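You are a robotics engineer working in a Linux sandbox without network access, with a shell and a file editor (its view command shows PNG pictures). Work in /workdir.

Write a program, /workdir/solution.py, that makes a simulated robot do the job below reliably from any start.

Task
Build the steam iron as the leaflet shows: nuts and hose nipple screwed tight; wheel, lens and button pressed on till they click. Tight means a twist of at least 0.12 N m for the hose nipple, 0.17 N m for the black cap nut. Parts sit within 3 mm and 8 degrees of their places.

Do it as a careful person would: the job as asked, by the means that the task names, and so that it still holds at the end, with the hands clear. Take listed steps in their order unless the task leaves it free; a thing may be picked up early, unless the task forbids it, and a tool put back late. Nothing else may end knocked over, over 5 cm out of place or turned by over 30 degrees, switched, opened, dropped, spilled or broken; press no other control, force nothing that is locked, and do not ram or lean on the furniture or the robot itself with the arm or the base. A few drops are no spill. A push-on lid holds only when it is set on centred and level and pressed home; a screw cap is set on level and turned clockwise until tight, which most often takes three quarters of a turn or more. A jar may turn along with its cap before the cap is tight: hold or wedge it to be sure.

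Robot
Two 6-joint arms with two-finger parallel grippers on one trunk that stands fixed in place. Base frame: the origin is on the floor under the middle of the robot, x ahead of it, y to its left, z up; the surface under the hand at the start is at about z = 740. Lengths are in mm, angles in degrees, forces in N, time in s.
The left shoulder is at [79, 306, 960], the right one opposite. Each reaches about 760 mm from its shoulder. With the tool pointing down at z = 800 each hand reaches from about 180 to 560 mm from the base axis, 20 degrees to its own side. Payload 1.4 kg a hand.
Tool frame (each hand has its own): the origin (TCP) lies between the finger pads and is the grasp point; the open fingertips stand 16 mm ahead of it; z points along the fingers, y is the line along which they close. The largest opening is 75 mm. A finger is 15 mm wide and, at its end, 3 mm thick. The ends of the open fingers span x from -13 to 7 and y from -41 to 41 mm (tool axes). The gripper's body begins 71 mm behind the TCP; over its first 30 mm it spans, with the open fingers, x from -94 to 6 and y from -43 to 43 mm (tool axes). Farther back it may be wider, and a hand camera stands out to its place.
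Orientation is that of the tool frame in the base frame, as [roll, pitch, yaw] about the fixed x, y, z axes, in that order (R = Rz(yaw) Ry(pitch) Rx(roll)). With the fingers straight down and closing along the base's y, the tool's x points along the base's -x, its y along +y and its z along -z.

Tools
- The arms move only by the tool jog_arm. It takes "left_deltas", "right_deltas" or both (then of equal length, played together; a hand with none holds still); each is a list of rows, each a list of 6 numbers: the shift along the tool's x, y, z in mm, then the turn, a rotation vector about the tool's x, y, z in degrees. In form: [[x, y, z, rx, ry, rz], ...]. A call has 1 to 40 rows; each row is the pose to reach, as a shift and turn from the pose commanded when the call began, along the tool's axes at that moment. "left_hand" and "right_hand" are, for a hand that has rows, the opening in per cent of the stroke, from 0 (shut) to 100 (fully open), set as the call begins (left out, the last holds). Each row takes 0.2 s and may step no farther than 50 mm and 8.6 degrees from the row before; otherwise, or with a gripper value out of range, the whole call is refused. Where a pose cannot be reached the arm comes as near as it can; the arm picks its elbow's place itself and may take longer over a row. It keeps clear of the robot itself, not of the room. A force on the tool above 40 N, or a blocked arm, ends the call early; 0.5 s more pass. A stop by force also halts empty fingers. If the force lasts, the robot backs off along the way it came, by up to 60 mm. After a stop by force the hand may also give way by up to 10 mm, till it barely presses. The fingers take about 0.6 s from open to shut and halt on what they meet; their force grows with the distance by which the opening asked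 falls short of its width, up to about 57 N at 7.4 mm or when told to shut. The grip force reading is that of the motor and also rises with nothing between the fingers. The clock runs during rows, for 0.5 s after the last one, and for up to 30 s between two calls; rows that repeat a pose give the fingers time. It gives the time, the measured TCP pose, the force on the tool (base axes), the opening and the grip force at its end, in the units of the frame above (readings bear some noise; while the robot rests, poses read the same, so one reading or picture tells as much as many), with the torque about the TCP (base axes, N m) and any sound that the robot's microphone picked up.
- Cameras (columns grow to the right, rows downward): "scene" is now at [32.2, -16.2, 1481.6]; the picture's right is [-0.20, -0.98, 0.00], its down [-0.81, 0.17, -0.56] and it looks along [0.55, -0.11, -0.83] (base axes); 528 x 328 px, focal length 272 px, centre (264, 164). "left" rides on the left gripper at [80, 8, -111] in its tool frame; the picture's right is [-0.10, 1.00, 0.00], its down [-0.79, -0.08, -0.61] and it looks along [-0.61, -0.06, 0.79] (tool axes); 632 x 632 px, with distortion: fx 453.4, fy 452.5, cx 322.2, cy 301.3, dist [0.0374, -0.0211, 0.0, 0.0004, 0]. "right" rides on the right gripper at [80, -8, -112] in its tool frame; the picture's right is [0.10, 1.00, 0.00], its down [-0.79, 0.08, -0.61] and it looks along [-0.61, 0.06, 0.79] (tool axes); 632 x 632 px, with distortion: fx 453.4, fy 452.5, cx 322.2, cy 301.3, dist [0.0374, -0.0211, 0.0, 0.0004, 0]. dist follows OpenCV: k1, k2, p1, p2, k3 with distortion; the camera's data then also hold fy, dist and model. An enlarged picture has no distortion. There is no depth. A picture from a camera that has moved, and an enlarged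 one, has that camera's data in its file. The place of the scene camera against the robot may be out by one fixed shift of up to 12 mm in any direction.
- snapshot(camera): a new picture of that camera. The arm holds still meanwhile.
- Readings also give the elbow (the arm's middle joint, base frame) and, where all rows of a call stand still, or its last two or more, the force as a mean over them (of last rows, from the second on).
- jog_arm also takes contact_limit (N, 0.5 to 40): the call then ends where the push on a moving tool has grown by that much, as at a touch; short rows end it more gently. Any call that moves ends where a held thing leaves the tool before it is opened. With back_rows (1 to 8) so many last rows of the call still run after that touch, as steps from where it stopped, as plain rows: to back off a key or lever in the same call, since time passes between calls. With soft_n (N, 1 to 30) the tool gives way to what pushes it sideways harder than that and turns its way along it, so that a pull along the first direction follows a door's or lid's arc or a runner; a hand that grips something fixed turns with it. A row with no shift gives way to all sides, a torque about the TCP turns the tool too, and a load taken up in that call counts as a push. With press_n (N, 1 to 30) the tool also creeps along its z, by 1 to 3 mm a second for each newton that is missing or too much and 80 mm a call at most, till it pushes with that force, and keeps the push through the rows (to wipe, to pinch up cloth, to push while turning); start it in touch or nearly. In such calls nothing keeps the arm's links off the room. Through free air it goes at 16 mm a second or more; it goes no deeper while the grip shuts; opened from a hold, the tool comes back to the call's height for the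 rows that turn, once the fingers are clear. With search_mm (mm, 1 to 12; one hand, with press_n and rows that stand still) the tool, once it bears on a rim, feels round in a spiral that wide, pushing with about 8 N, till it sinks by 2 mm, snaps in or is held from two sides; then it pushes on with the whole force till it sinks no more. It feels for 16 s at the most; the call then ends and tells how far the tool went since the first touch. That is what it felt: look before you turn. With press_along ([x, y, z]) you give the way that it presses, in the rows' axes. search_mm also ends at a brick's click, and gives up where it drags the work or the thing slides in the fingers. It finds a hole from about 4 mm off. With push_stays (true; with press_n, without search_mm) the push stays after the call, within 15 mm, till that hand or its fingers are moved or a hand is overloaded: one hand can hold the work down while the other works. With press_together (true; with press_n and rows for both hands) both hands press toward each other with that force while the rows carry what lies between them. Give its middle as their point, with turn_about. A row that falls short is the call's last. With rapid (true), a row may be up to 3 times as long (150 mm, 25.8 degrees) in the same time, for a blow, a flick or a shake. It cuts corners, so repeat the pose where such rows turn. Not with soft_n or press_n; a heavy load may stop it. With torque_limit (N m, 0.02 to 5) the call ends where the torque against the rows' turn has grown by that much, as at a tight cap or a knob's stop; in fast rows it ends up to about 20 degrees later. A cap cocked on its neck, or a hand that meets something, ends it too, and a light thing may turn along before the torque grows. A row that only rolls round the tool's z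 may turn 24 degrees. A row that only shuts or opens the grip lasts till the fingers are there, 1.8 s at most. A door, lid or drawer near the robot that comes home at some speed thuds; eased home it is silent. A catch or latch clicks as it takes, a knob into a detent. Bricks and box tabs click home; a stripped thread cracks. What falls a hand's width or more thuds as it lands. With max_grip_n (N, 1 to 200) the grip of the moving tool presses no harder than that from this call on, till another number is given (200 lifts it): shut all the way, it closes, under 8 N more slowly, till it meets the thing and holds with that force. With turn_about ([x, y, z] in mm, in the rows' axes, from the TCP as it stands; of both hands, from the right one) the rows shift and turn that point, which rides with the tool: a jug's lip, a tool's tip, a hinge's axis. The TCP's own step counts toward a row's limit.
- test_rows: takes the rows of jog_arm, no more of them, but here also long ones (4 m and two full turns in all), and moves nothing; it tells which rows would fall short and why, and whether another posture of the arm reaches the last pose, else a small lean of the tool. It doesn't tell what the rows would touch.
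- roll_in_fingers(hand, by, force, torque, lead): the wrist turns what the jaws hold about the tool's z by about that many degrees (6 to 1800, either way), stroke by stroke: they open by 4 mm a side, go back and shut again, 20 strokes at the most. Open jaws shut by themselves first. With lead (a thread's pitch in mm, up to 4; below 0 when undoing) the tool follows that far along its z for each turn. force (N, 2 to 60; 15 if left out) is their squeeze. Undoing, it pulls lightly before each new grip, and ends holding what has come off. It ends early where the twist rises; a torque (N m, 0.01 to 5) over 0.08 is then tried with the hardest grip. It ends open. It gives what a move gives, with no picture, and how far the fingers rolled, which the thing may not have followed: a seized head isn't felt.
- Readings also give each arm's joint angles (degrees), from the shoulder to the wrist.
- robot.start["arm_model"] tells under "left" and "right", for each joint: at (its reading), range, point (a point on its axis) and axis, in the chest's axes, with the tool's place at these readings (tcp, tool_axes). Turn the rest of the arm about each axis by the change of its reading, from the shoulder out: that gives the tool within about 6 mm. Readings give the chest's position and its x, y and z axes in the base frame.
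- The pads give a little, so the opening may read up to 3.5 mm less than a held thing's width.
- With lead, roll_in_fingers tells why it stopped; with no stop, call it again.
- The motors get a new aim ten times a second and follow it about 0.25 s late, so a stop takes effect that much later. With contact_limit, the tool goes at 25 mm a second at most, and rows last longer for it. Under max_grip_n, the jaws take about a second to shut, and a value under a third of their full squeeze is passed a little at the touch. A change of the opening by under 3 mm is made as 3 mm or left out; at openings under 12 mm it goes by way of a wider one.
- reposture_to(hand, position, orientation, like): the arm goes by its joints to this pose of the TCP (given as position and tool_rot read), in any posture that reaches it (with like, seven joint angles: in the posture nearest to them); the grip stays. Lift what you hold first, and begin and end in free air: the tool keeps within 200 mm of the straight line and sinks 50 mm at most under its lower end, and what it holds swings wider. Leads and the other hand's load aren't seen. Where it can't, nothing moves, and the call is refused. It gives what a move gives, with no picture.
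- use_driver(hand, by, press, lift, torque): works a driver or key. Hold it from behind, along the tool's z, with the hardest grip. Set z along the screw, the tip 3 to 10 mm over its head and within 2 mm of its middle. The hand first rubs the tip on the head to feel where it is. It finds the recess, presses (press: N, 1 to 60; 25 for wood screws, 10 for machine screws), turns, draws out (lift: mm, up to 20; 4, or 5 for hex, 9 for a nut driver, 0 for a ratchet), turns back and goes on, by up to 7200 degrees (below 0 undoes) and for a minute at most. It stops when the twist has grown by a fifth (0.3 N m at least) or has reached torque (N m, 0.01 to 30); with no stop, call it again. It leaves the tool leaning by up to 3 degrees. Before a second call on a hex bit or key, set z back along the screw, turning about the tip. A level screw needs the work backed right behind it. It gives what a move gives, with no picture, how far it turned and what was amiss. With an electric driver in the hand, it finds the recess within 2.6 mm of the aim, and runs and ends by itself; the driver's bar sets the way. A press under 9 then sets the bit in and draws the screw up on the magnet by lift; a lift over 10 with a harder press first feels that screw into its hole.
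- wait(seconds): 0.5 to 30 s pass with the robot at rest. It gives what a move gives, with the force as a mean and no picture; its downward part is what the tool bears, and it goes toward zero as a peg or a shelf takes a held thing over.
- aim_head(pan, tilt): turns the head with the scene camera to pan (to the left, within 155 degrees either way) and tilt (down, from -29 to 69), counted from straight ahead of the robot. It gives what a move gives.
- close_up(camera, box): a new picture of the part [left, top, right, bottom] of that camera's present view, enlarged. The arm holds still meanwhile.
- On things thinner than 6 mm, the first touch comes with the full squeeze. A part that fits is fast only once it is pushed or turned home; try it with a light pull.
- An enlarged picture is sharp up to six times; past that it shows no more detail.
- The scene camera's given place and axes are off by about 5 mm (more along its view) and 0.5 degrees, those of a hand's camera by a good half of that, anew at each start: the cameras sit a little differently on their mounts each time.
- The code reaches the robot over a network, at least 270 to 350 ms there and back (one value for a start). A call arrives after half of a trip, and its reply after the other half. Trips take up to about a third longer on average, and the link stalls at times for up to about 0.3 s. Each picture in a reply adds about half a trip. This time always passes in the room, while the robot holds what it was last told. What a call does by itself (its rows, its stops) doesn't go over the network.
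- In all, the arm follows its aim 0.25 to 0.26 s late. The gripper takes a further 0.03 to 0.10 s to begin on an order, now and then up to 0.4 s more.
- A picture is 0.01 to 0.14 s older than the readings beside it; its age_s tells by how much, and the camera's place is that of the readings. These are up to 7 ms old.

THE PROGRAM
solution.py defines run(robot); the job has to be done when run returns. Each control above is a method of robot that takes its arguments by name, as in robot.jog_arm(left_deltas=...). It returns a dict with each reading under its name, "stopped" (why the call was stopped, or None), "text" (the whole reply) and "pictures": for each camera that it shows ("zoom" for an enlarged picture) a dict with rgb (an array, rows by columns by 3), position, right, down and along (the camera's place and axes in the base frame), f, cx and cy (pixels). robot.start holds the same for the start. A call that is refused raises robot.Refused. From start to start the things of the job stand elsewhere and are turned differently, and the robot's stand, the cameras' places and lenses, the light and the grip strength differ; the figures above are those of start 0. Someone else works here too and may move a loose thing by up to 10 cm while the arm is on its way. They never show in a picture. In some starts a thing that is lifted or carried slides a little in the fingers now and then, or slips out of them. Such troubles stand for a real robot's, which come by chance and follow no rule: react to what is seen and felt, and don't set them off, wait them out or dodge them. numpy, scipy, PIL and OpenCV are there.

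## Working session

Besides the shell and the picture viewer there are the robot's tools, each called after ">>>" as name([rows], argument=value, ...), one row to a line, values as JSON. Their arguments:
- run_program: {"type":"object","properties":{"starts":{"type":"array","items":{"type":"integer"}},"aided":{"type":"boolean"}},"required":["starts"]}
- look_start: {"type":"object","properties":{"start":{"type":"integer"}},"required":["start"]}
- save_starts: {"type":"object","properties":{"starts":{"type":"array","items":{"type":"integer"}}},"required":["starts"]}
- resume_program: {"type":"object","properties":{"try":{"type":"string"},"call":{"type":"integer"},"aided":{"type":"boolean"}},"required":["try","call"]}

Start 0 reads:
clock: 0.0
left_position: [298.9, 398.8, 959.2]
left_tool_rot: [179.6, -1.3, -179.4]
left_ft_force: [1.2, -0.1, 1.1]
left_ft_torque: [0.02, -0.01, 0.05]
left_gripper_width: 75.0
left_gripper_force: 0.1
left_joint angles: [-18.9, 7.3, 0.0, 101.9, 72.0, 90.7, -18.3]
left_elbow: [111.1, 317.3, 1222.0]
right_position: [325.8, -222.1, 959.6]
right_tool_rot: [179.3, -0.1, -179.5]
right_ft_force: [-0.2, -0.8, -0.5]
right_ft_torque: [0.01, 0.0, 0.0]
right_gripper_width: 75.0
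right_gripper_force: 0.1
right_joint angles: [13.8, 10.4, 0.0, 97.9, 71.6, 89.3, 13.4]
right_elbow: [126.0, -284.0, 1220.0]
chest position: [-0.0, -0.0, 960.1]
chest axes: [[1.0, 0.0, 0.0], [0.0, 1.0, 0.0], [0.0, 0.0, 1.0]]
head pan, tilt: [-11.8, 55.9]
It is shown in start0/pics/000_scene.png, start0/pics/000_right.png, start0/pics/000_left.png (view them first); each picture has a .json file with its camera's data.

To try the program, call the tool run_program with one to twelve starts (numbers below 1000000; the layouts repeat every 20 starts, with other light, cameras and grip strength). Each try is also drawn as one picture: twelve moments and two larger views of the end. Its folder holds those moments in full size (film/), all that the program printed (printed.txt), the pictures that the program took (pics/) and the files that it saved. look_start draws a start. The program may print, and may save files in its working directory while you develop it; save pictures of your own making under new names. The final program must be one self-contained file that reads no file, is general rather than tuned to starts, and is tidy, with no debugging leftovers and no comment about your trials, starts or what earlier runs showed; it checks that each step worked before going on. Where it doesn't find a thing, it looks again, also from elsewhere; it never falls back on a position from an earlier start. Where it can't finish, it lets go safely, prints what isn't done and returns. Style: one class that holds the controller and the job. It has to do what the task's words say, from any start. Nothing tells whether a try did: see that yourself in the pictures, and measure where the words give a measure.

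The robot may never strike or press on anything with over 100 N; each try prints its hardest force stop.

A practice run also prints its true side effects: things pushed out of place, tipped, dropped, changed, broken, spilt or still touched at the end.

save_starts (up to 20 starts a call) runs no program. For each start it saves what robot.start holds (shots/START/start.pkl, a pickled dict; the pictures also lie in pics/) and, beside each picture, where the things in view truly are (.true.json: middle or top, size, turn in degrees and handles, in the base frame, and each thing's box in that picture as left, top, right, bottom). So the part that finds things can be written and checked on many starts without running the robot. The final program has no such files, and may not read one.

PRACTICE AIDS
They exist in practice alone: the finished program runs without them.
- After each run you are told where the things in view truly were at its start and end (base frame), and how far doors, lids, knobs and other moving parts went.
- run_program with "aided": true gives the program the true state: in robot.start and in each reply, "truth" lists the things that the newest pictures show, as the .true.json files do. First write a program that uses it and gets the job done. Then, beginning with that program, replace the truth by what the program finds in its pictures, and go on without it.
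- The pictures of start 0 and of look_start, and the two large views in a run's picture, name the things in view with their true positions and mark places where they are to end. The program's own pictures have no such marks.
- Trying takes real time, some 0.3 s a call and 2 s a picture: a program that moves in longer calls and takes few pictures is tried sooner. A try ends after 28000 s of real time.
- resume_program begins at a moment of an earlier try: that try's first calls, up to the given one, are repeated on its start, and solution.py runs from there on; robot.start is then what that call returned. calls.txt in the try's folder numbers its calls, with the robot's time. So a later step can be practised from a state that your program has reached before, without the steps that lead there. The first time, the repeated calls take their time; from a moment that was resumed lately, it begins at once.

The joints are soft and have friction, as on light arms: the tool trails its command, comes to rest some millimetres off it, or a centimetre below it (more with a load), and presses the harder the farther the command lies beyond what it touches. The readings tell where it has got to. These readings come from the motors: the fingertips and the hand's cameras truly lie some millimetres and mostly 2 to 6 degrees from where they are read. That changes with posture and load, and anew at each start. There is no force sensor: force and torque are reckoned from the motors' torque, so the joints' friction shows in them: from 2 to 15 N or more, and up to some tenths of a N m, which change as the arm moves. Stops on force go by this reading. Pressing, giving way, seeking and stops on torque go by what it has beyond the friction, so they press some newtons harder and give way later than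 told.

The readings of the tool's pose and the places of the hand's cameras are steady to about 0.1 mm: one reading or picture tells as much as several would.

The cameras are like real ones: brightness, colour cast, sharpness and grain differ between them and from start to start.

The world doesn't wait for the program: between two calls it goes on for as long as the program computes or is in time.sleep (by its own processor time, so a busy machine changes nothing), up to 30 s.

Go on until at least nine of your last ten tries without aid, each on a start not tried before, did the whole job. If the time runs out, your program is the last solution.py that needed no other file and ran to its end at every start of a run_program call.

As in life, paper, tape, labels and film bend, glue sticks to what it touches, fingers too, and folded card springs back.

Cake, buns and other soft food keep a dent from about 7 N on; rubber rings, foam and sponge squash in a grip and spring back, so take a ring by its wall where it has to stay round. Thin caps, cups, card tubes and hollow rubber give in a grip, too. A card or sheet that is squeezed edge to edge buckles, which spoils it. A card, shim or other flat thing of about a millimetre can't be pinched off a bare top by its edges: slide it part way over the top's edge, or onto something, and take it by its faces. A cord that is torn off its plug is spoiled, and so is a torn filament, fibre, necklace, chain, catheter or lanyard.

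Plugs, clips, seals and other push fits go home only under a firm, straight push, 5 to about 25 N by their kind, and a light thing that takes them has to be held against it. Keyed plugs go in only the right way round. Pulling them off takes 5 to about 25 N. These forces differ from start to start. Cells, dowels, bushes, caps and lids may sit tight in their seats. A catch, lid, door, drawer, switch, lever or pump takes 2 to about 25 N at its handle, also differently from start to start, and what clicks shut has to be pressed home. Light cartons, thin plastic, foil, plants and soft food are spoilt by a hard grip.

```bash
cd /workdir; ls -laR . | head -50; cat start0/pics/*.json; nproc; free -g; python3 -c "import cv2, scipy, numpy; print(cv2.__version__, scipy.__version__, numpy.__version__)"; pip list 2>/dev/null
```

```text
.:
total 16
drwxr-xr-x  4 agent agent 4096 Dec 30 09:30 .
drwxr-xr-x 22 root  root  4096 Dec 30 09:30 ..
drwxr-xr-x  2 agent agent 4096 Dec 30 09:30 pics
drwxr-xr-x  3 agent agent 4096 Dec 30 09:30 start0

./pics:
total 8
drwxr-xr-x 2 agent agent 4096 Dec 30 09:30 .
drwxr-xr-x 4 agent agent 4096 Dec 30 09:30 ..

./start0:
total 12
drwxr-xr-x 3 agent agent 4096 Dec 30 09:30 .
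drwxr-xr-x 4 agent agent 4096 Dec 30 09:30 ..
drwxr-xr-x 2 agent agent 4096 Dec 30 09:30 pics

./start0/pics:
total 1260
drwxr-xr-x 2 agent agent   4096 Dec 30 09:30 .
drwxr-xr-x 3 agent agent   4096 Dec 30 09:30 ..
-rw-r--r-- 1 agent agent    270 Jan  1  1970 000_left.json
-rw-r--r-- 1 agent agent 562678 Jan  1  1970 000_left.png
-rw-r--r-- 1 agent agent    271 Jan  1  1970 000_right.json
-rw-r--r-- 1 agent agent 424983 Jan  1  1970 000_right.png
-rw-r--r-- 1 agent agent    195 Jan  1  1970 000_scene.json
-rw-r--r-- 1 agent agent 275374 Jan  1  1970 000_scene.png
{"position": [221.0, 405.2, 1072.2], "right": [0.0875, 0.9962, 0.0035], "down": [0.8012, -0.0725, 0.594], "along": [0.592, -0.0492, -0.8045], "f": 453.4, "cx": 322.2, "cy": 301.3, "fy": 452.5, "dist": [0.0374, -0.0211, 0.0, 0.0004, 0], "model": "radial", "age_s": 0.018}{"position": [244.5, -231.5, 1071.3], "right": [-0.1052, 0.9944, 0.0112], "down": [0.7872, 0.0764, 0.612], "along": [0.6077, 0.0732, -0.7908], "f": 453.4, "cx": 322.2, "cy": 301.3, "fy": 452.5, "dist": [0.0374, -0.0211, 0.0, 0.0004, 0], "model": "radial", "age_s": 0.031}{"position": [32.2, -16.2, 1481.6], "right": [-0.2037, -0.979, 0.0], "down": [-0.8108, 0.1687, -0.5605], "along": [0.5487, -0.1142, -0.8282], "f": 271.8, "cx": 264.0, "cy": 164.0, "age_s": 0.043}2
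               total        used        free      shared  buff/cache   available
Mem:               3           0           3           0           0           3
Swap:              0           0           0
4.12.0 1.16.1 2.3.5
```

View /workdir/start0/pics/000_scene.png

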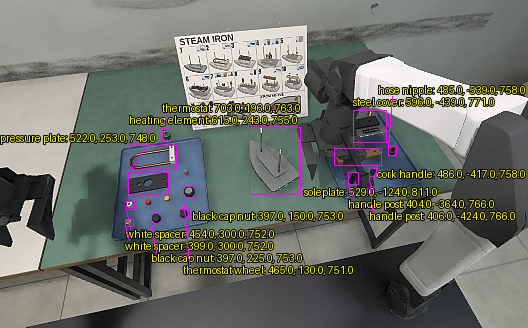

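View /workdir/start0/pics/000_right.png

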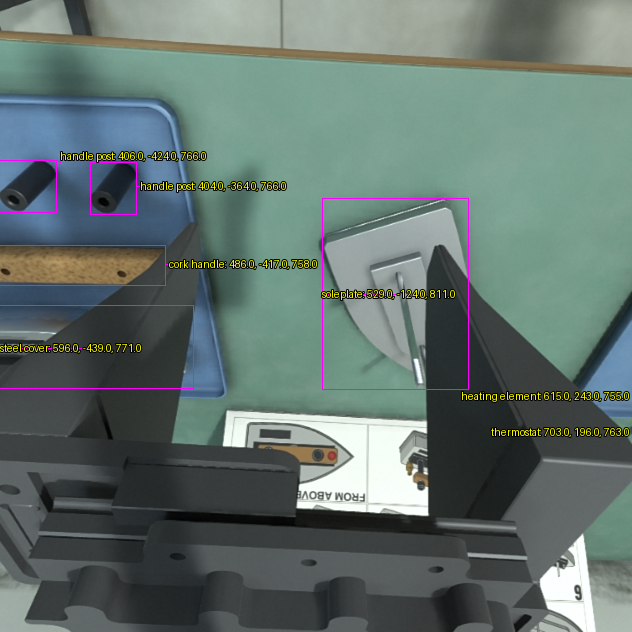

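View /workdir/start0/pics/000_left.png

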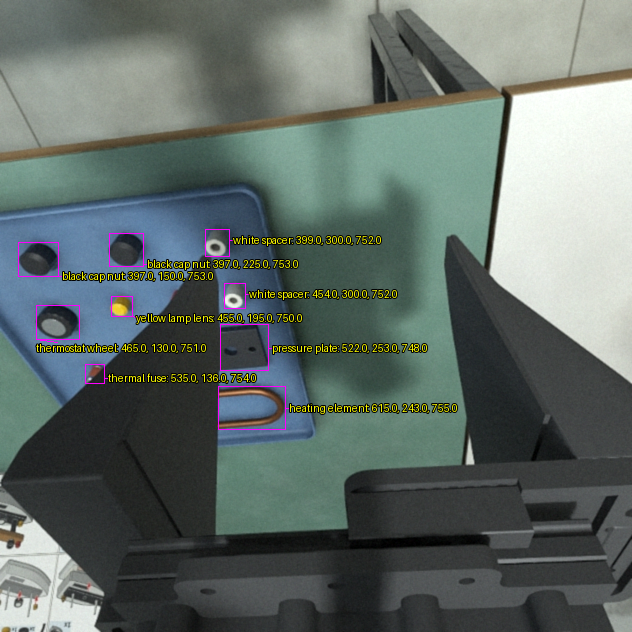

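>>> save_starts(starts=[0,1,2,3,4,5,6,7,8,9,10,11,12,13,14,15,16,17,18,19])

```text
shots/0: start.pkl, pics/000_scene.true.json, pics/000_right.true.json, pics/000_left.true.json
shots/1: start.pkl, pics/000_scene.true.json, pics/000_right.true.json, pics/000_left.true.json
shots/2: start.pkl, pics/000_scene.true.json, pics/000_right.true.json, pics/000_left.true.json
shots/3: start.pkl, pics/000_scene.true.json, pics/000_right.true.json, pics/000_left.true.json
shots/4: start.pkl, pics/000_scene.true.json, pics/000_right.true.json, pics/000_left.true.json
shots/5: start.pkl, pics/000_scene.true.json, pics/000_right.true.json, pics/000_left.true.json
shots/6: start.pkl, pics/000_scene.true.json, pics/000_right.true.json, pics/000_left.true.json
shots/7: start.pkl, pics/000_scene.true.json, pics/000_right.true.json, pics/000_left.true.json
shots/8: start.pkl, pics/000_scene.true.json, pics/000_right.true.json, pics/000_left.true.json
shots/9: start.pkl, pics/000_scene.true.json, pics/000_right.true.json, pics/000_left.true.json
shots/10: start.pkl, pics/000_scene.true.json, pics/000_right.true.json, pics/000_left.true.json
shots/11: start.pkl, pics/000_scene.true.json, pics/000_right.true.json, pics/000_left.true.json
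shots/12: start.pkl, pics/000_scene.true.json, pics/000_right.true.json, pics/000_left.true.json
shots/13: start.pkl, pics/000_scene.true.json, pics/000_right.true.json, pics/000_left.true.json
shots/14: start.pkl, pics/000_scene.true.json, pics/000_right.true.json, pics/000_left.true.json
shots/15: start.pkl, pics/000_scene.true.json, pics/000_right.true.json, pics/000_left.true.json
shots/16: start.pkl, pics/000_scene.true.json, pics/000_right.true.json, pics/000_left.true.json
shots/17: start.pkl, pics/000_scene.true.json, pics/000_right.true.json, pics/000_left.true.json
shots/18: start.pkl, pics/000_scene.true.json, pics/000_right.true.json, pics/000_left.true.json
shots/19: start.pkl, pics/000_scene.true.json, pics/000_right.true.json, pics/000_left.true.json
```

```bash
cd /workdir; ls shots/0 shots/0/pics; cat shots/0/pics/000_scene.true.json; python3 -c "
import pickle
s=pickle.load(open('shots/0/start.pkl','rb'))
for k,v in s.items():
    if k=='pictures':
        for c,p in v.items(): print(c,{a:(b.shape if hasattr(b,'shape') and a=='rgb' else b) for a,b in p.items()})
    else: print(k,repr(v))
"
```

```text
shots/0:
pics
start.pkl

shots/0/pics:
000_left.json
000_left.png
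000_left.true.json
000_right.json
000_right.png
000_right.true.json
000_scene.json
000_scene.png
000_scene.true.json
{"time_s": 0.0, "things": [{"name": "soleplate", "centre": [529.0, -124.0, 811.0], "size": [210.0, 112.0, 142.0], "yaw": -157.0, "tilt": 0, "foot_top_z": [740.0, 881.0], "box": [249, 127, 300, 194]}, {"name": "heating element", "centre": [615.0, 243.0, 755.0], "size": [149.0, 67.0, 25.0], "yaw": -90.0, "tilt": 0, "foot_top_z": [742.0, 767.0], "box": [129, 145, 176, 169]}, {"name": "pressure plate", "centre": [522.0, 253.0, 748.0], "size": [115.0, 52.0, 8.0], "yaw": -90.0, "tilt": 0, "foot_top_z": [744.0, 752.0], "box": [128, 172, 168, 194]}, {"name": "thermostat", "centre": [703.0, 196.0, 763.0], "size": [25.0, 25.0, 45.0], "yaw": 155.0, "tilt": 0, "foot_top_z": [740.0, 785.0], "box": [162, 129, 171, 140]}, {"name": "thermal fuse", "centre": [535.0, 136.0, 754.0], "size": [12.0, 12.0, 21.0], "yaw": -90.0, "tilt": 0, "foot_top_z": [744.0, 765.0]}, {"name": "steel cover", "centre": [596.0, -439.0, 771.0], "size": [202.0, 106.0, 55.0], "yaw": -88.0, "tilt": 0, "foot_top_z": [744.0, 798.0], "box": [353, 110, 386, 142]}, {"name": "cork handle", "centre": [486.0, -417.0, 758.0], "size": [153.0, 28.0, 28.0], "yaw": -88.0, "tilt": 0, "foot_top_z": [744.0, 772.0], "box": [334, 148, 381, 165]}, {"name": "white spacer", "centre": [454.0, 300.0, 752.0], "size": [16.0, 15.0, 16.0], "yaw": -90.0, "tilt": 0, "foot_top_z": [744.0, 760.0], "box": [126, 201, 134, 209]}, {"name": "handle post", "centre": [404.0, -364.0, 766.0], "size": [17.0, 16.0, 45.0], "yaw": -88.0, "tilt": 0, "foot_top_z": [744.0, 789.0], "box": [348, 172, 358, 184]}, {"name": "white spacer", "centre": [399.0, 300.0, 752.0], "size": [16.0, 15.0, 16.0], "yaw": -90.0, "tilt": 0, "foot_top_z": [744.0, 760.0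], "box": [125, 219, 133, 226]}, {"name": "handle post", "centre": [406.0, -424.0, 766.0], "size": [17.0, 16.0, 45.0], "yaw": -88.0, "tilt": 0, "foot_top_z": [744.0, 789.0], "box": [369, 168, 376, 176]}, {"name": "black cap nut", "centre": [397.0, 225.0, 753.0], "size": [23.0, 23.0, 18.0], "yaw": 90.0, "tilt": 0, "foot_top_z": [744.0, 762.0], "box": [151, 213, 161, 223]}, {"name": "black cap nut", "centre": [397.0, 150.0, 753.0], "size": [23.0, 23.0, 18.0], "yaw": 90.0, "tilt": 0, "foot_top_z": [744.0, 762.0], "box": [179, 209, 188, 218]}, {"name": "thermostat wheel", "centre": [465.0, 130.0, 751.0], "size": [32.0, 32.0, 14.0], "yaw": 90.0, "tilt": 0, "foot_top_z": [744.0, 758.0], "box": [183, 186, 195, 197]}, {"name": "yellow lamp lens", "centre": [455.0, 195.0, 750.0], "size": [14.0, 14.0, 13.0], "yaw": 90.0, "tilt": 0, "foot_top_z": [744.0, 757.0]}, {"name": "hose nipple", "centre": [485.0, -539.0, 758.0], "size": [21.0, 21.0, 29.0], "yaw": 92.0, "tilt": 0, "foot_top_z": [744.0, 773.0], "box": [388, 146, 396, 155]}]}stopped None
text 'clock: 0.0\nleft_position: [298.9, 398.8, 959.2]\nleft_tool_rot: [179.6, -1.3, -179.4]\nleft_ft_force: [1.2, -0.1, 1.1]\nleft_ft_torque: [0.02, -0.01, 0.05]\nleft_gripper_width: 75.0\nleft_gripper_force: 0.1\nleft_joint angles: [-18.9, 7.3, 0.0, 101.9, 72.0, 90.7, -18.3]\nleft_elbow: [111.1, 317.3, 1222.0]\nright_position: [325.8, -222.1, 959.6]\nright_tool_rot: [179.3, -0.1, -179.5]\nright_ft_force: [-0.2, -0.8, -0.5]\nright_ft_torque: [0.01, 0.0, 0.0]\nright_gripper_width: 75.0\nright_gripper_force: 0.1\nright_joint angles: [13.8, 10.4, 0.0, 97.9, 71.6, 89.3, 13.4]\nright_elbow: [126.0, -284.0, 1220.0]\nchest position: [-0.0, -0.0, 960.1]\nchest axes: [[1.0, 0.0, 0.0], [0.0, 1.0, 0.0], [0.0, 0.0, 1.0]]\nhead pan, tilt: [-11.8, 55.9]'
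clock 0.0
left_position [298.9, 398.8, 959.2]
left_tool_rot [179.6, -1.3, -179.4]
left_ft_force [1.2, -0.1, 1.1]
left_ft_torque [0.02, -0.01, 0.05]
left_gripper_width 75.0
left_gripper_force 0.1
left_joint angles [-18.9, 7.3, 0.0, 101.9, 72.0, 90.7, -18.3]
left_elbow [111.1, 317.3, 1222.0]
right_position [325.8, -222.1, 959.6]
right_tool_rot [179.3, -0.1, -179.5]
right_ft_force [-0.2, -0.8, -0.5]
right_ft_torque [0.01, 0.0, 0.0]
right_gripper_width 75.0
right_gripper_force 0.1
right_joint angles [13.8, 10.4, 0.0, 97.9, 71.6, 89.3, 13.4]
right_elbow [126.0, -284.0, 1220.0]
chest position [-0.0, -0.0, 960.1]
chest axes [[1.0, 0.0, 0.0], [0.0, 1.0, 0.0], [0.0, 0.0, 1.0]]
head pan, tilt [-11.8, 55.9]
scene {'position': array([  32.2,  -16.2, 1481.6]), 'right': array([-0.2037, -0.979 ,  0.    ]), 'down': array([-0.8108,  0.1687, -0.5605]), 'along': array([ 0.5487, -0.1142, -0.8282]), 'f': 271.8, 'cx': 264.0, 'cy': 164.0, 'age_s': 0.043, 'rgb': (328, 528, 3)}
right {'position': array([ 244.5, -231.5, 1071.3]), 'right': array([-0.1052,  0.9944,  0.0112]), 'down': array([0.7872, 0.0764, 0.612 ]), 'along': array([ 0.6077,  0.0732, -0.7908]), 'f': 453.4, 'cx': 322.2, 'cy': 301.3, 'fy': 452.5, 'dist': array([ 0.0374, -0.0211,  0.    ,  0.0004,  0.    ]), 'model': 'radial', 'age_s': 0.031, 'rgb': (632, 632, 3)}
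left {'position': array([ 221. ,  405.2, 1072.2]), 'right': array([0.0875, 0.9962, 0.0035]), 'down': array([ 0.8012, -0.0725,  0.594 ]), 'along': array([ 0.592 , -0.0492, -0.8045]), 'f': 453.4, 'cx': 322.2, 'cy': 301.3, 'fy': 452.5, 'dist': array([ 0.0374, -0.0211,  0.    ,  0.0004,  0.    ]), 'model': 'radial', 'age_s': 0.018, 'rgb': (632, 632, 3)}
arm_model {'left': {'at': [-18.91, 7.27, 0.0, 101.85, 71.98, 90.74, -18.31], 'range': [[-148.0, 173.0], [-88.0, 118.0], [0.0, 0.0], [2.0, 175.0], [-88.0, 88.0], [2.0, 178.0], [-118.0, 118.0]], 'point': [[60.0, 300.0, -40.9], [78.9, 306.5, 0.0], [78.9, 306.5, 0.0], [110.5, 317.3, 261.9], [348.1, 398.7, 238.3], [384.1, 411.0, 163.6], [346.0, 398.5, 129.0]], 'axis': [[0.0, 0.0, -1.0], [-0.3241, 0.946, 0.0], [0.0, 0.0, 0.0], [-0.3241, 0.946, 0.0], [-0.3241, 0.946, 0.0], [0.9458, 0.3241, -0.0193], [0.0224, -0.006, 0.9997]], 'slides': [False, False, False, False, False, False, False], 'tcp': [299.0, 398.8, -0.9], 'tool_axes': [[-0.9997, -0.0105, 0.0224], [-0.0103, 0.9999, 0.0062], [-0.0224, 0.006, -0.9997]]}, 'right': {'at': [13.84, 10.41, 0.0, 97.88, 71.65, 89.34, 13.37], 'range': [[-148.0, 173.0], [-88.0, 118.0], [0.0, 0.0], [2.0, 175.0], [-88.0, 88.0], [2.0, 178.0], [-118.0, 118.0]], 'point': [[60.0, -300.0, -40.9], [79.4, -295.2, 0.0], [79.4, -295.2, 0.0], [125.7, -283.8, 259.7], [369.9, -223.6, 239.7], [408.3, -214.2, 165.8], [369.9, -223.2, 130.4]], 'axis': [[0.0, 0.0, 1.0], [-0.2392, 0.971, 0.0], [0.0, 0.0, 0.0], [-0.2392, 0.971, 0.0], [-0.2392, 0.971, 0.0], [-0.971, -0.2392, -0.0011], [-0.0017, 0.0115, -0.9999]], 'slides': [False, False, False, False, False, False, False], 'tcp': [325.7, -222.1, -0.5], 'tool_axes': [[-1.0, -0.0083, 0.0016], [-0.0083, 0.9999, 0.0115], [-0.0017, 0.0115, -0.9999]]}}
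```

```bash
cd /workdir; python3 -c "
from PIL import Image
for g in range(2):
    W=Image.new('RGB',(528*3,328*4))
    for i in range(10):
        im=Image.open(f'shots/{g*10+i}/pics/000_scene.png')
        W.paste(im,((i%3)*528,(i//3)*328))
    W.save(f'/tmp/m{g}.png')
"
```

```text
(no output)
```

View /tmp/m0.png

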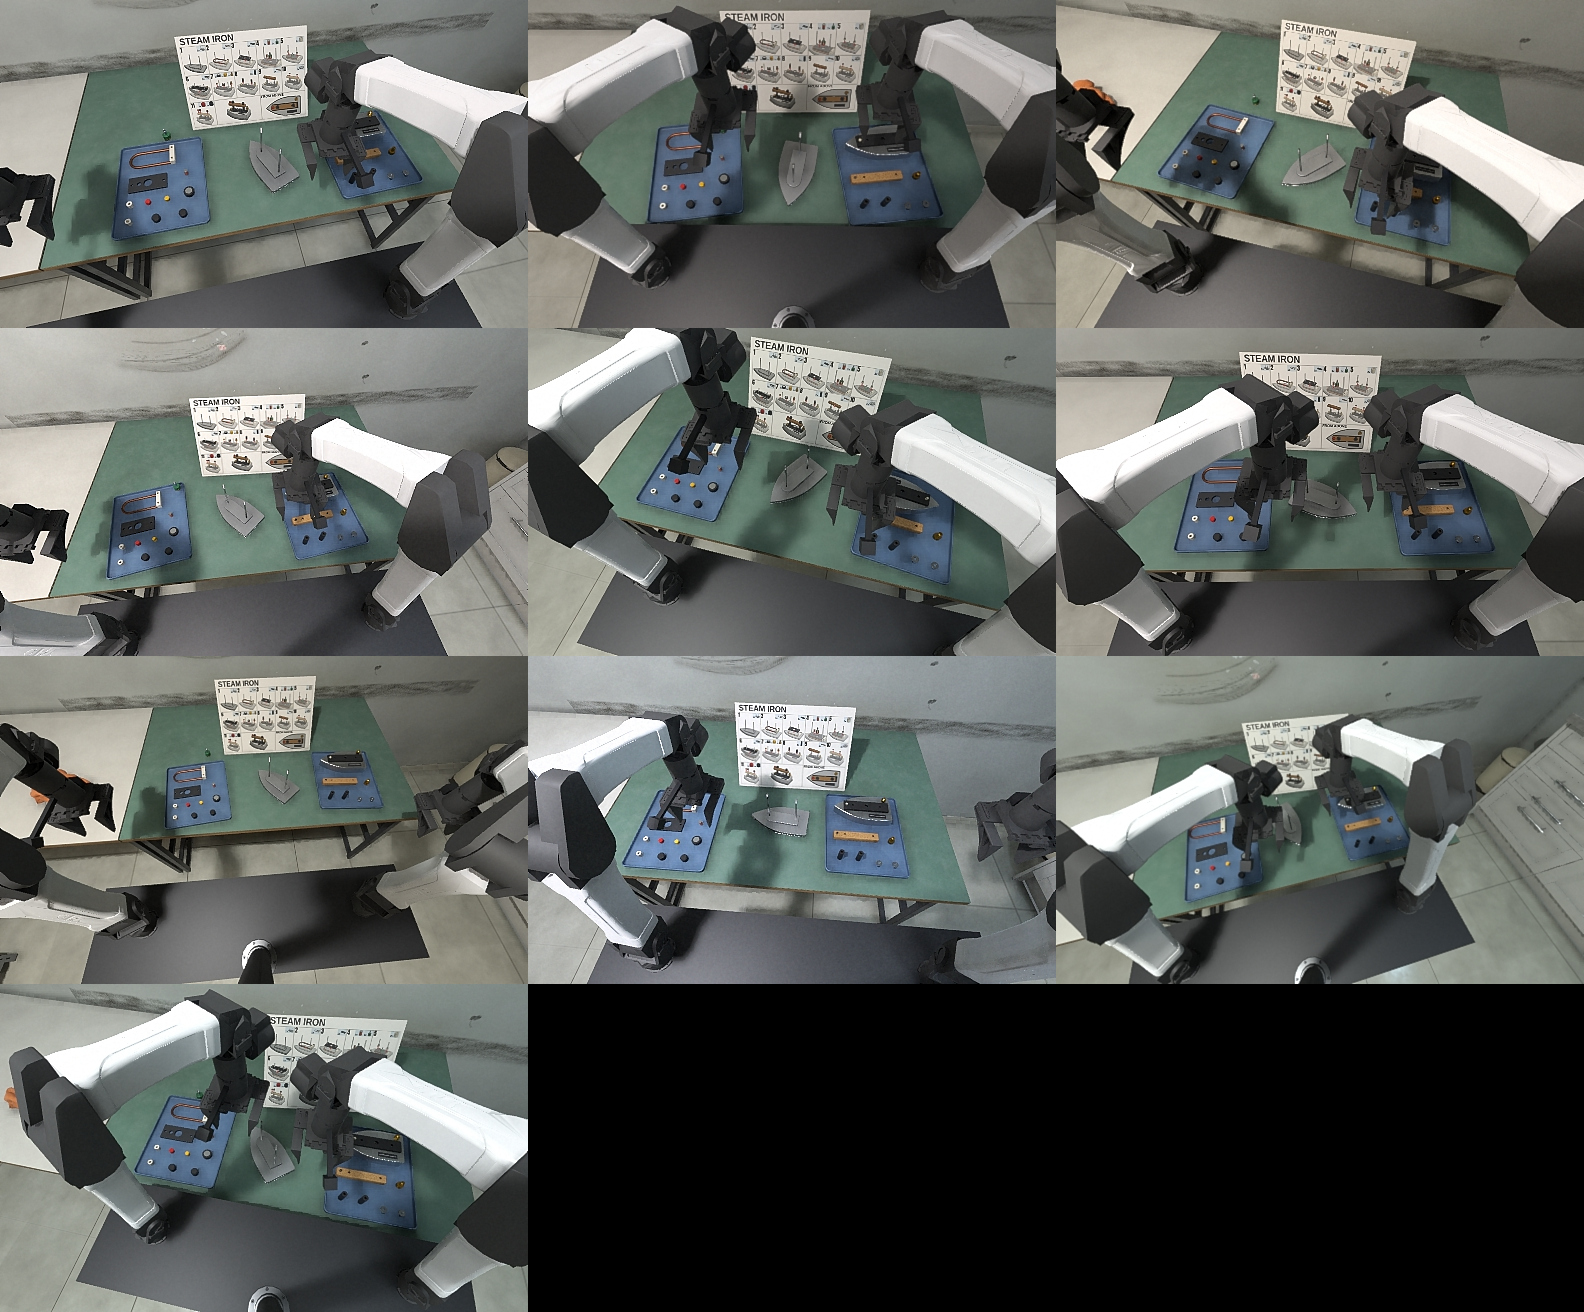

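View /tmp/m1.png

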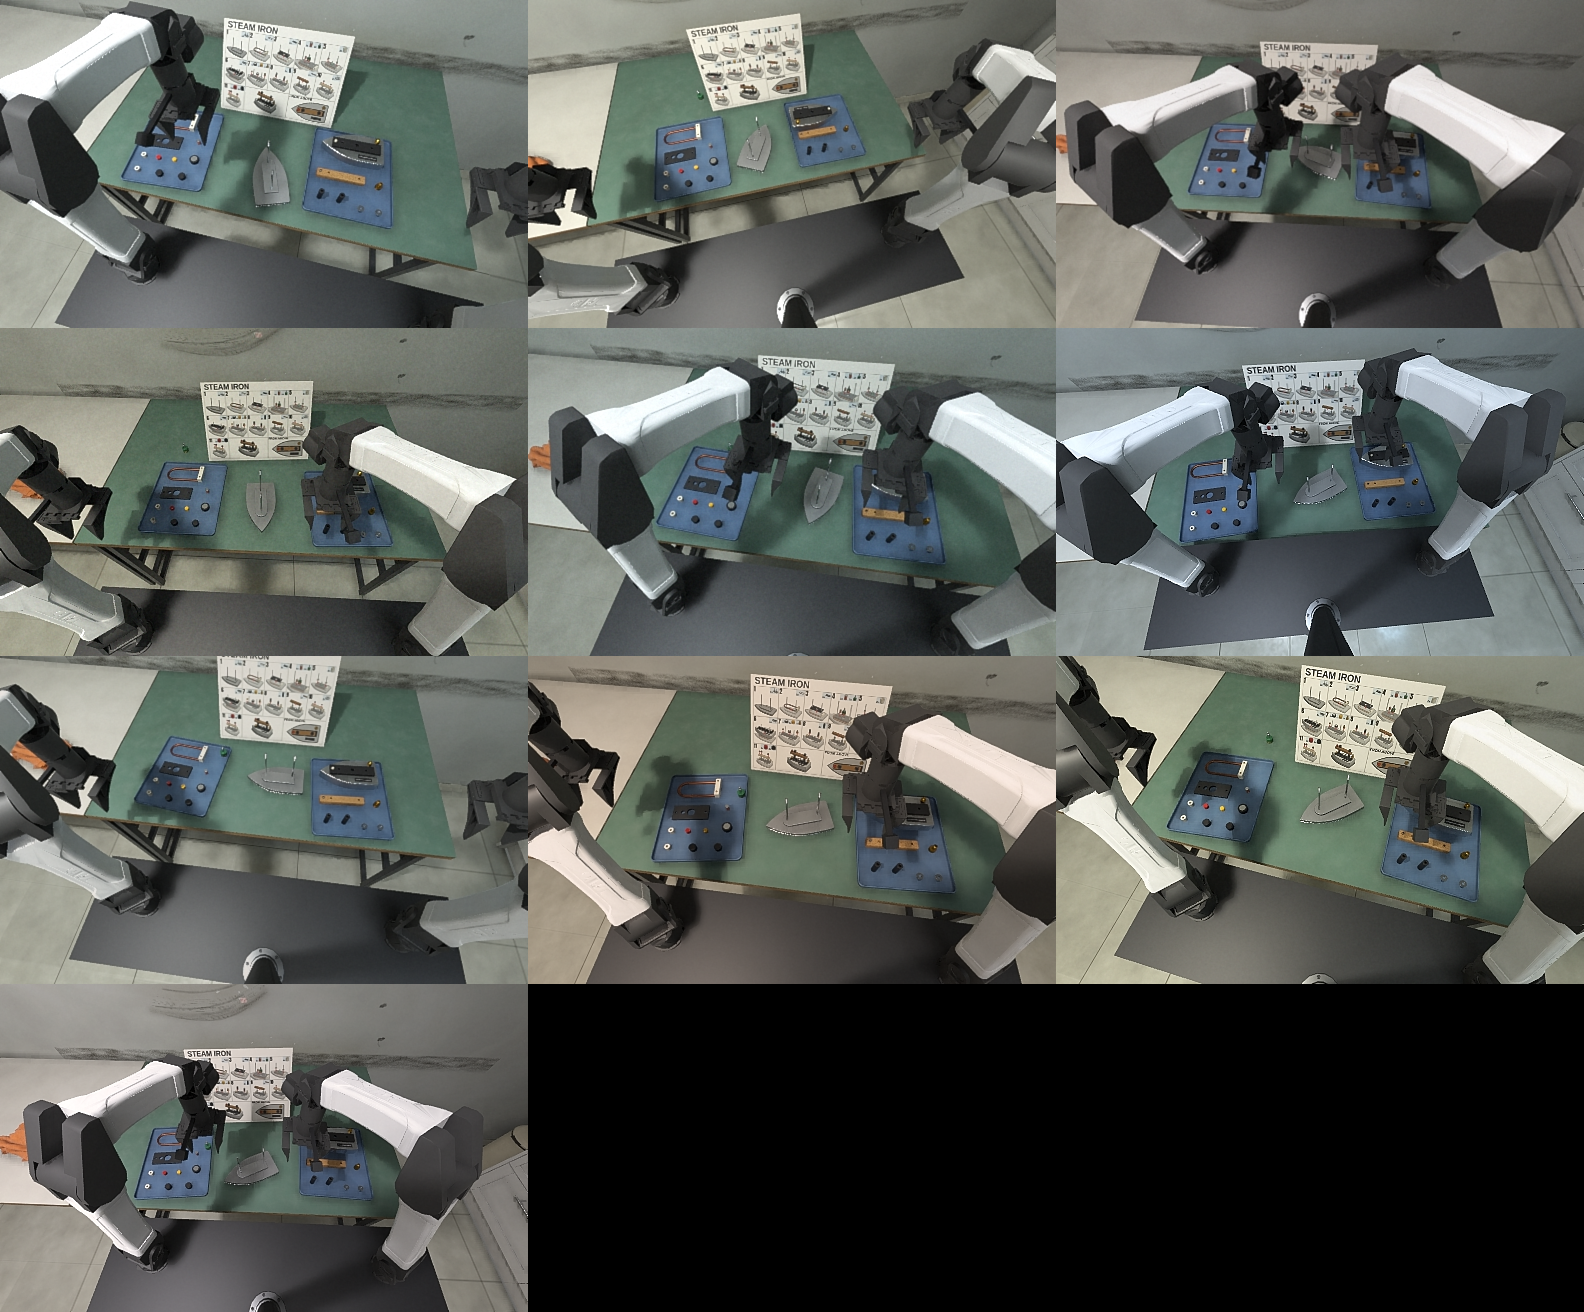

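```bash
cd /workdir; cat > solution.py <<'E'
import numpy as np
from PIL import Image
def run(robot):
    print(robot.start.keys())
    print(robot.start.get('truth'))
    def cu(name, box):
        r=robot.close_up(camera='scene', box=box)
        p=r['pictures']['zoom']
        print(name,p['rgb'].shape,{k:v for k,v in p.items() if k!='rgb'})
        print(r['text'])
        Image.fromarray(p['rgb']).save(name+'.png')
    cu('leaf_all',[200,40,335,135])
    cu('leaf_a',[205,55,265,100])
    cu('leaf_b',[260,55,325,100])
    cu('leaf_c',[205,85,265,132])
    cu('leaf_d',[260,85,325,132])
    cu('sole',[220,125,300,185])
    cu('trayr',[290,135,390,225])
E
python3 - <<'E'
import json,glob
for i in range(20):
    d={}
    for c in ['scene','left','right']:
        for t in json.load(open(f'shots/{i}/pics/000_{c}.true.json'))['things']:
            d[(t['name'],tuple(t['centre']))]=t
    print(i)
    print('; '.join(f"{k[0]} {[int(x) for x in k[1]]} {t['yaw']:.0f}" for k,t in sorted(d.items())))
E
```

```text
0
black cap nut [397, 150, 753] 90; black cap nut [397, 225, 753] 90; cork handle [486, -417, 758] -88; handle post [404, -364, 766] -88; handle post [406, -424, 766] -88; heating element [615, 243, 755] -90; hose nipple [485, -539, 758] 92; pressure plate [522, 253, 748] -90; soleplate [529, -124, 811] -157; steel cover [596, -439, 771] -88; thermal fuse [535, 136, 754] -90; thermostat [703, 196, 763] 155; thermostat wheel [465, 130, 751] 90; white spacer [399, 300, 752] -90; white spacer [454, 300, 752] -90; yellow lamp lens [455, 195, 750] 90
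1
black cap nut [245, 294, 753] 98; black cap nut [255, 220, 753] 98; cork handle [334, -241, 758] -84; handle post [248, -194, 766] -84; handle post [255, -254, 766] -84; heating element [459, 340, 755] -82; pressure plate [367, 338, 748] -82; soleplate [348, -3, 811] -11; steel cover [446, -254, 771] -84; thermal fuse [394, 224, 754] -82; thermostat [501, 235, 767] -69; thermostat wheel [326, 209, 751] 98; washer [249, -320, 753] -84; washer [255, -372, 753] -84; white spacer [238, 369, 752] -82; white spacer [293, 376, 752] -82
2
black cap nut [341, 393, 753] 86; black cap nut [347, 467, 753] 86; cork handle [442, -141, 758] -92; handle post [362, -143, 766] -92; handle post [364, -83, 766] -92; heating element [566, 467, 755] -94; pressure plate [475, 485, 748] -94; soleplate [455, 129, 811] -44; steel cover [551, -170, 771] -92; thermal fuse [478, 367, 754] -94; thermostat [691, 403, 763] -33; thermostat wheel [407, 367, 751] 86; washer [345, -260, 753] -92; washer [347, -208, 753] -92; white spacer [356, 542, 752] -94; white spacer [411, 538, 752] -94
3
black cap nut [308, 344, 753] 100; black cap nut [321, 270, 753] 100; cork handle [390, -237, 758] -83; handle post [304, -192, 766] -83; handle post [311, -252, 766] -83; heating element [520, 397, 755] -80; hose nipple [400, -358, 758] 97; pressure plate [428, 392, 748] -80; soleplate [456, 43, 811] -137; steel cover [502, -248, 771] -83; thermostat [583, 269, 767] 142; thermostat wheel [391, 262, 751] 100; washer [306, -318, 753] -83; white spacer [299, 418, 752] -80; white spacer [353, 428, 752] -80; yellow lamp lens [370, 324, 750] 100
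4
black cap nut [312, 375, 753] 88; black cap nut [314, 450, 753] 88; cork handle [396, -213, 758] -96; handle post [316, -209, 766] -96; handle post [323, -150, 766] -96; heating element [533, 460, 755] -92; pressure plate [441, 474, 748] -92; soleplate [460, 108, 811] -32; steel cover [480, -230, 771] 82; thermal fuse [450, 356, 754] -92; thermostat [678, 396, 763] 100; thermostat wheel [380, 353, 751] 88; washer [291, -325, 753] -96; washer [297, -273, 753] -96; white spacer [320, 525, 752] -92; white spacer [374, 523, 752] -92
5
black cap nut [309, 299, 753] 91; black cap nut [310, 224, 753] 91; cork handle [389, -322, 758] -89; handle post [308, -268, 766] -89; handle post [309, -328, 766] -89; heating element [527, 318, 755] -89; hose nipple [387, -443, 758] 91; pressure plate [435, 328, 748] -89; soleplate [425, -13, 811] 66; steel cover [500, -344, 771] -89; thermostat wheel [378, 205, 751] 91; washer [298, -394, 753] -89; washer [299, -446, 753] -89; white spacer [311, 374, 752] -89; white spacer [366, 374, 752] -89; yellow lamp lens [368, 269, 750] 91
6
black cap nut [447, 231, 753] 96; black cap nut [455, 156, 753] 96; cork handle [566, -403, 758] -94; handle post [486, -402, 766] -94; handle post [490, -342, 766] -94; heating element [662, 270, 755] -84; hose nipple [553, -523, 758] 86; pressure plate [570, 271, 748] -84; soleplate [588, -114, 811] -139; steel cover [674, -435, 771] -94; thermostat [791, 192, 763] -16; thermostat wheel [525, 143, 751] 96; washer [466, -518, 753] -94; washer [469, -466, 753] -94; white spacer [442, 306, 752] -84; white spacer [497, 311, 752] -84
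7
black cap nut [337, 376, 753] 90; black cap nut [337, 451, 753] 90; cork handle [464, -185, 758] -90; handle post [384, -189, 766] -90; handle post [385, -129, 766] -90; heating element [555, 468, 755] -90; pressure plate [463, 479, 748] -90; soleplate [518, 86, 811] -96; steel cover [574, -211, 771] -90; thermal fuse [475, 361, 754] -90; thermostat wheel [405, 356, 751] 90; washer [371, -306, 753] -90; washer [371, -254, 753] -90; white spacer [340, 526, 752] -90; white spacer [395, 526, 752] -90; yellow lamp lens [395, 421, 750] 90
8
black cap nut [291, 262, 753] 92; black cap nut [294, 187, 753] 92; cork handle [383, -310, 758] -90; handle post [303, -315, 766] -90; handle post [303, -255, 766] -90; heating element [521, 313, 755] -90; hose nipple [379, -432, 758] 90; pressure plate [416, 295, 748] -88; red steam button [348, 289, 750] 92; soleplate [462, -10, 811] 18; steel cover [493, -335, 771] -90; thermal fuse [433, 178, 754] -87; thermostat [606, 164, 763] 96; thermostat wheel [363, 170, 751] 92; washer [291, -380, 753] -90; yellow lamp lens [350, 234, 750] 92
9
black cap nut [256, 296, 753] 90; black cap nut [256, 371, 753] 90; cork handle [345, -221, 758] -90; handle post [265, -225, 766] -90; handle post [265, -165, 766] -90; heating element [474, 388, 755] -90; pressure plate [381, 399, 748] -90; soleplate [379, 88, 811] -142; steel cover [455, -246, 771] -90; thermal fuse [394, 281, 754] -90; thermostat [553, 377, 763] 43; thermostat wheel [324, 276, 751] 90; washer [252, -342, 753] -90; washer [252, -290, 753] -90; white spacer [313, 446, 752] -90; yellow lamp lens [314, 341, 750] 90
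10
black cap nut [340, 436, 753] 94; black cap nut [345, 362, 753] 94; cork handle [461, -131, 758] -90; handle post [381, -136, 766] -90; handle post [382, -76, 766] -90; heating element [556, 469, 755] -86; pressure plate [463, 473, 748] -86; soleplate [421, 92, 811] -161; steel cover [571, -157, 771] -90; thermal fuse [484, 357, 754] -86; thermostat [703, 383, 763] -137; thermostat wheel [414, 347, 751] 94; washer [368, -253, 753] -90; washer [368, -201, 753] -90; white spacer [337, 511, 752] -86; white spacer [392, 515, 752] -86
11
black cap nut [393, 286, 753] 92; black cap nut [395, 211, 753] 92; cork handle [500, -222, 758] -90; handle post [420, -226, 766] -90; handle post [421, -166, 766] -90; heating element [610, 309, 755] -88; hose nipple [495, -343, 758] 90; pressure plate [518, 317, 748] -88; soleplate [498, 19, 811] 154; steel cover [582, -232, 771] 89; thermostat [808, 230, 763] 133; thermostat wheel [463, 193, 751] 92; washer [407, -343, 753] -90; washer [407, -291, 753] -90; white spacer [449, 363, 752] -88; yellow lamp lens [452, 258, 750] 92
12
black cap nut [312, 295, 753] 90; black cap nut [312, 370, 753] 90; cork handle [404, -227, 758] -95; handle post [324, -226, 766] -95; handle post [329, -166, 766] -95; heating element [530, 387, 755] -90; hose nipple [390, -348, 758] 85; pressure plate [438, 398, 748] -90; soleplate [441, 33, 811] -111; steel cover [512, -262, 771] -95; thermal fuse [450, 280, 754] -90; thermostat [566, 271, 767] -133; thermostat wheel [380, 275, 751] 90; washer [302, -341, 753] -95; washer [306, -289, 753] -95; yellow lamp lens [370, 340, 750] 90
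13
black cap nut [405, 271, 753] 90; black cap nut [405, 346, 753] 90; cork handle [479, -229, 758] -87; handle post [396, -177, 766] -87; handle post [399, -237, 766] -87; heating element [623, 361, 755] -90; hose nipple [480, -350, 758] 93; pressure plate [531, 372, 748] -90; soleplate [487, 47, 811] 5; steel cover [590, -248, 771] -87; thermostat [763, 393, 763] 50; thermostat wheel [473, 250, 751] 90; washer [390, -303, 753] -87; washer [392, -355, 753] -87; white spacer [409, 421, 752] -90; white spacer [464, 420, 752] -90
14
black cap nut [291, 288, 753] 86; black cap nut [296, 363, 753] 86; cork handle [390, -228, 758] -90; handle post [310, -233, 766] -90; handle post [310, -173, 766] -90; heating element [515, 366, 755] -94; pressure plate [424, 382, 748] -94; soleplate [431, -16, 811] -15; steel cover [501, -253, 771] -90; thermal fuse [428, 264, 754] -94; thermostat wheel [358, 264, 751] 86; washer [298, -351, 753] -90; washer [298, -299, 753] -90; white spacer [304, 437, 752] -94; white spacer [359, 434, 752] -94; yellow lamp lens [352, 329, 750] 86
15
black cap nut [248, 353, 753] 95; black cap nut [254, 279, 753] 95; cork handle [364, -273, 758] -88; handle post [282, -220, 766] -88; handle post [284, -280, 766] -88; heating element [483, 408, 755] -86; hose nipple [363, -395, 758] 92; iron cover tray [390, -302, 748] -88; iron element tray [367, 348, 748] -85; iron leaflet [670, 0, 873] -90; pressure plate [371, 391, 748] -85; soleplate [363, -16, 811] -65; steel cover [475, -295, 771] -88; thermal fuse [393, 275, 754] -85; thermostat wheel [323, 264, 751] 95; yellow lamp lens [308, 328, 750] 95
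16
black cap nut [406, 320, 753] 83; black cap nut [415, 395, 753] 83; cork handle [478, -208, 758] -87; handle post [395, -156, 766] -87; handle post [398, -216, 766] -87; heating element [633, 386, 755] -97; pressure plate [543, 407, 748] -97; soleplate [545, 32, 811] -90; steel cover [589, -227, 771] -87; thermostat [640, 243, 767] 99; thermostat wheel [471, 292, 751] 83; washer [388, -282, 753] -87; washer [391, -334, 753] -87; white spacer [427, 469, 752] -97; white spacer [481, 462, 752] -97; yellow lamp lens [469, 358, 750] 83
17
black cap nut [304, 360, 753] 98; black cap nut [315, 286, 753] 98; cork handle [389, -227, 758] -87; handle post [306, -176, 766] -87; handle post [309, -236, 766] -87; heating element [517, 408, 755] -82; pressure plate [425, 406, 748] -82; soleplate [440, 59, 811] -71; steel cover [500, -247, 771] -87; thermal fuse [454, 291, 754] -82; thermostat [515, 259, 767] 16; thermostat wheel [385, 276, 751] 98; washer [299, -301, 753] -87; washer [302, -353, 753] -87; white spacer [296, 435, 752] -82; white spacer [350, 443, 752] -82
18
black cap nut [295, 449, 753] 95; black cap nut [302, 375, 753] 95; cork handle [400, -207, 758] -94; handle post [320, -206, 766] -94; handle post [324, -146, 766] -94; heating element [511, 486, 755] -85; pressure plate [418, 488, 748] -85; soleplate [448, 97, 811] -48; steel cover [508, -239, 771] -94; thermal fuse [441, 372, 754] -85; thermostat [681, 382, 763] 135; thermostat wheel [371, 361, 751] 95; washer [299, -322, 753] -94; washer [303, -270, 753] -94; white spacer [291, 524, 752] -85; white spacer [346, 529, 752] -85
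19
black cap nut [298, 378, 753] 95; black cap nut [305, 303, 753] 95; cork handle [417, -218, 758] -93; handle post [337, -219, 766] -93; handle post [340, -159, 766] -93; heating element [513, 414, 755] -85; hose nipple [407, -339, 758] 87; pressure plate [421, 417, 748] -85; red steam button [353, 408, 750] 95; soleplate [375, 82, 811] -63; steel cover [526, -248, 771] -93; thermal fuse [444, 301, 754] -85; thermostat [478, 261, 767] -142; thermostat wheel [374, 289, 751] 95; washer [321, -283, 753] -93; yellow lamp lens [358, 353, 750] 95
```

>>> run_program(starts=[7], aided=true)

```text
start 7: the program ran to its end; ended at 5 s after 7 calls; force stops 0; side effects: none; picture: runs/002_start7/film.png
truly, at the start (base frame, mm): soleplate middle [518.0, 86.0, 811.0], turned -96.0 degrees; heating element middle [555.0, 468.0, 755.0], turned -90.0 degrees; pressure plate middle [463.0, 479.0, 748.0], turned -90.0 degrees; thermal fuse middle [475.0, 361.0, 754.0], turned -90.0 degrees; steel cover middle [574.0, -211.0, 771.0], turned -90.0 degrees; cork handle middle [464.0, -185.0, 758.0], turned -90.0 degrees; white spacer middle [395.0, 526.0, 752.0], turned -90.0 degrees; handle post middle [385.0, -129.0, 766.0], turned -90.0 degrees; washer middle [371.0, -254.0, 753.0], turned -90.0 degrees; white spacer middle [340.0, 526.0, 752.0], turned -90.0 degrees; handle post middle [384.0, -189.0, 766.0], turned -90.0 degrees; washer middle [371.0, -306.0, 753.0], turned -90.0 degrees; black cap nut middle [337.0, 451.0, 753.0], turned 90.0 degrees; black cap nut middle [337.0, 376.0, 753.0], turned 90.0 degrees; thermostat wheel middle [405.0, 356.0, 751.0], turned 90.0 degrees; yellow lamp lens middle [395.0, 421.0, 750.0], turned 90.0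 degrees
truly, at the end (base frame, mm): soleplate middle [518.0, 86.0, 811.0], turned -96.0 degrees; heating element middle [555.0, 468.0, 755.0], turned -90.0 degrees; pressure plate middle [463.0, 479.0, 748.0], turned -90.0 degrees; thermal fuse middle [475.0, 361.0, 754.0], turned -90.0 degrees; steel cover middle [574.0, -211.0, 771.0], turned -90.0 degrees; cork handle middle [464.0, -185.0, 758.0], turned -90.0 degrees; white spacer middle [395.0, 526.0, 752.0], turned -90.0 degrees; handle post middle [385.0, -129.0, 766.0], turned -90.0 degrees; washer middle [371.0, -254.0, 753.0], turned -90.0 degrees; white spacer middle [340.0, 526.0, 752.0], turned -90.0 degrees; handle post middle [384.0, -189.0, 766.0], turned -90.0 degrees; washer middle [371.0, -306.0, 753.0], turned -90.0 degrees; black cap nut middle [337.0, 451.0, 753.0], turned 90.0 degrees; black cap nut middle [337.0, 376.0, 753.0], turned 90.0 degrees; thermostat wheel middle [405.0, 356.0, 751.0], turned 90.0 degrees; yellow lamp lens middle [395.0, 421.0, 750.0], turned 90.0 degrees
.0, 376.0, 753.0], 'size': [23.0, 23.0, 18.0], 'yaw': 90.0, 'tilt': 0, 'foot_top_z': [744.0, 762.0]}, {'name': 'thermostat wheel', 'centre': [405.0, 356.0, 751.0], 'size': [32.0, 32.0, 14.0], 'yaw': 90.0, 'tilt': 0, 'foot_top_z': [744.0, 758.0]}, {'name': 'yellow lamp lens', 'centre': [395.0, 421.0, 750.0], 'size': [14.0, 14.0, 13.0], 'yaw': 90.0, 'tilt': 0, 'foot_top_z': [744.0, 757.0]}]
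leaf_all (328, 528, 3) {'position': array([  33.6,    5.4, 1481.6]), 'right': array([ 0.0681, -0.9977,  0.    ]), 'down': array([-0.8267, -0.0565, -0.5598]), 'along': array([ 0.5585,  0.0381, -0.8286]), 'f': 837.2, 'cx': 251.9, 'cy': 428.1, 'age_s': 0.017}
3.45 times; it has an f, cx and cy of its own
leaf_a (328, 528, 3) {'position': array([  33.6,    5.4, 1481.6]), 'right': array([ 0.0682, -0.9977,  0.    ]), 'down': array([-0.8267, -0.0565, -0.5598]), 'along': array([ 0.5585,  0.0382, -0.8286]), 'f': 1767.4, 'cx': 475.4, 'cy': 794.5, 'age_s': 0.04}
7.29 times; it has an f, cx and cy of its own
leaf_b (328, 528, 3) {'position': array([  33.6,    5.4, 1481.6]), 'right': array([ 0.0682, -0.9977,  0.    ]), 'down': array([-0.8267, -0.0565, -0.5598]), 'along': array([ 0.5585,  0.0382, -0.8286]), 'f': 1767.4, 'cx': 56.3, 'cy': 794.5, 'age_s': 0.046}
7.29 times; it has an f, cx and cy of its own
leaf_c (328, 528, 3) {'position': array([  33.6,    5.4, 1481.6]), 'right': array([ 0.0682, -0.9977,  0.    ]), 'down': array([-0.8267, -0.0565, -0.5598]), 'along': array([ 0.5585,  0.0382, -0.8286]), 'f': 1692.2, 'cx': 466.4, 'cy': 551.3, 'age_s': 0.039}
6.98 times; it has an f, cx and cy of its own
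leaf_d (328, 528, 3) {'position': array([  33.6,    5.4, 1481.6]), 'right': array([ 0.0682, -0.9977,  0.    ]), 'down': array([-0.8267, -0.0565, -0.5598]), 'along': array([ 0.5585,  0.0382, -0.8286]), 'f': 1692.2, 'cx': 65.1, 'cy': 551.3, 'age_s': 0.032}
6.98 times; it has an f, cx and cy of its own
sole (328, 528, 3) {'position': array([  33.6,    5.4, 1481.6]), 'right': array([ 0.0682, -0.9977,  0.    ]), 'down': array([-0.8267, -0.0565, -0.5598]), 'along': array([ 0.5585,  0.0382, -0.8286]), 'f': 1325.6, 'cx': 285.9, 'cy': 213.2, 'age_s': 0.019}
5.47 times; it has an f, cx and cy of its own
trayr (328, 528, 3) {'position': array([  33.6,    5.4, 1481.6]), 'right': array([ 0.0682, -0.9977,  0.    ]), 'down': array([-0.8267, -0.0565, -0.5598]), 'along': array([ 0.5585,  0.0382, -0.8286]), 'f': 883.7, 'cx': -13.0, 'cy': 105.7, 'age_s': 0.039}
3.64 times; it has an f, cx and cy of its own
```

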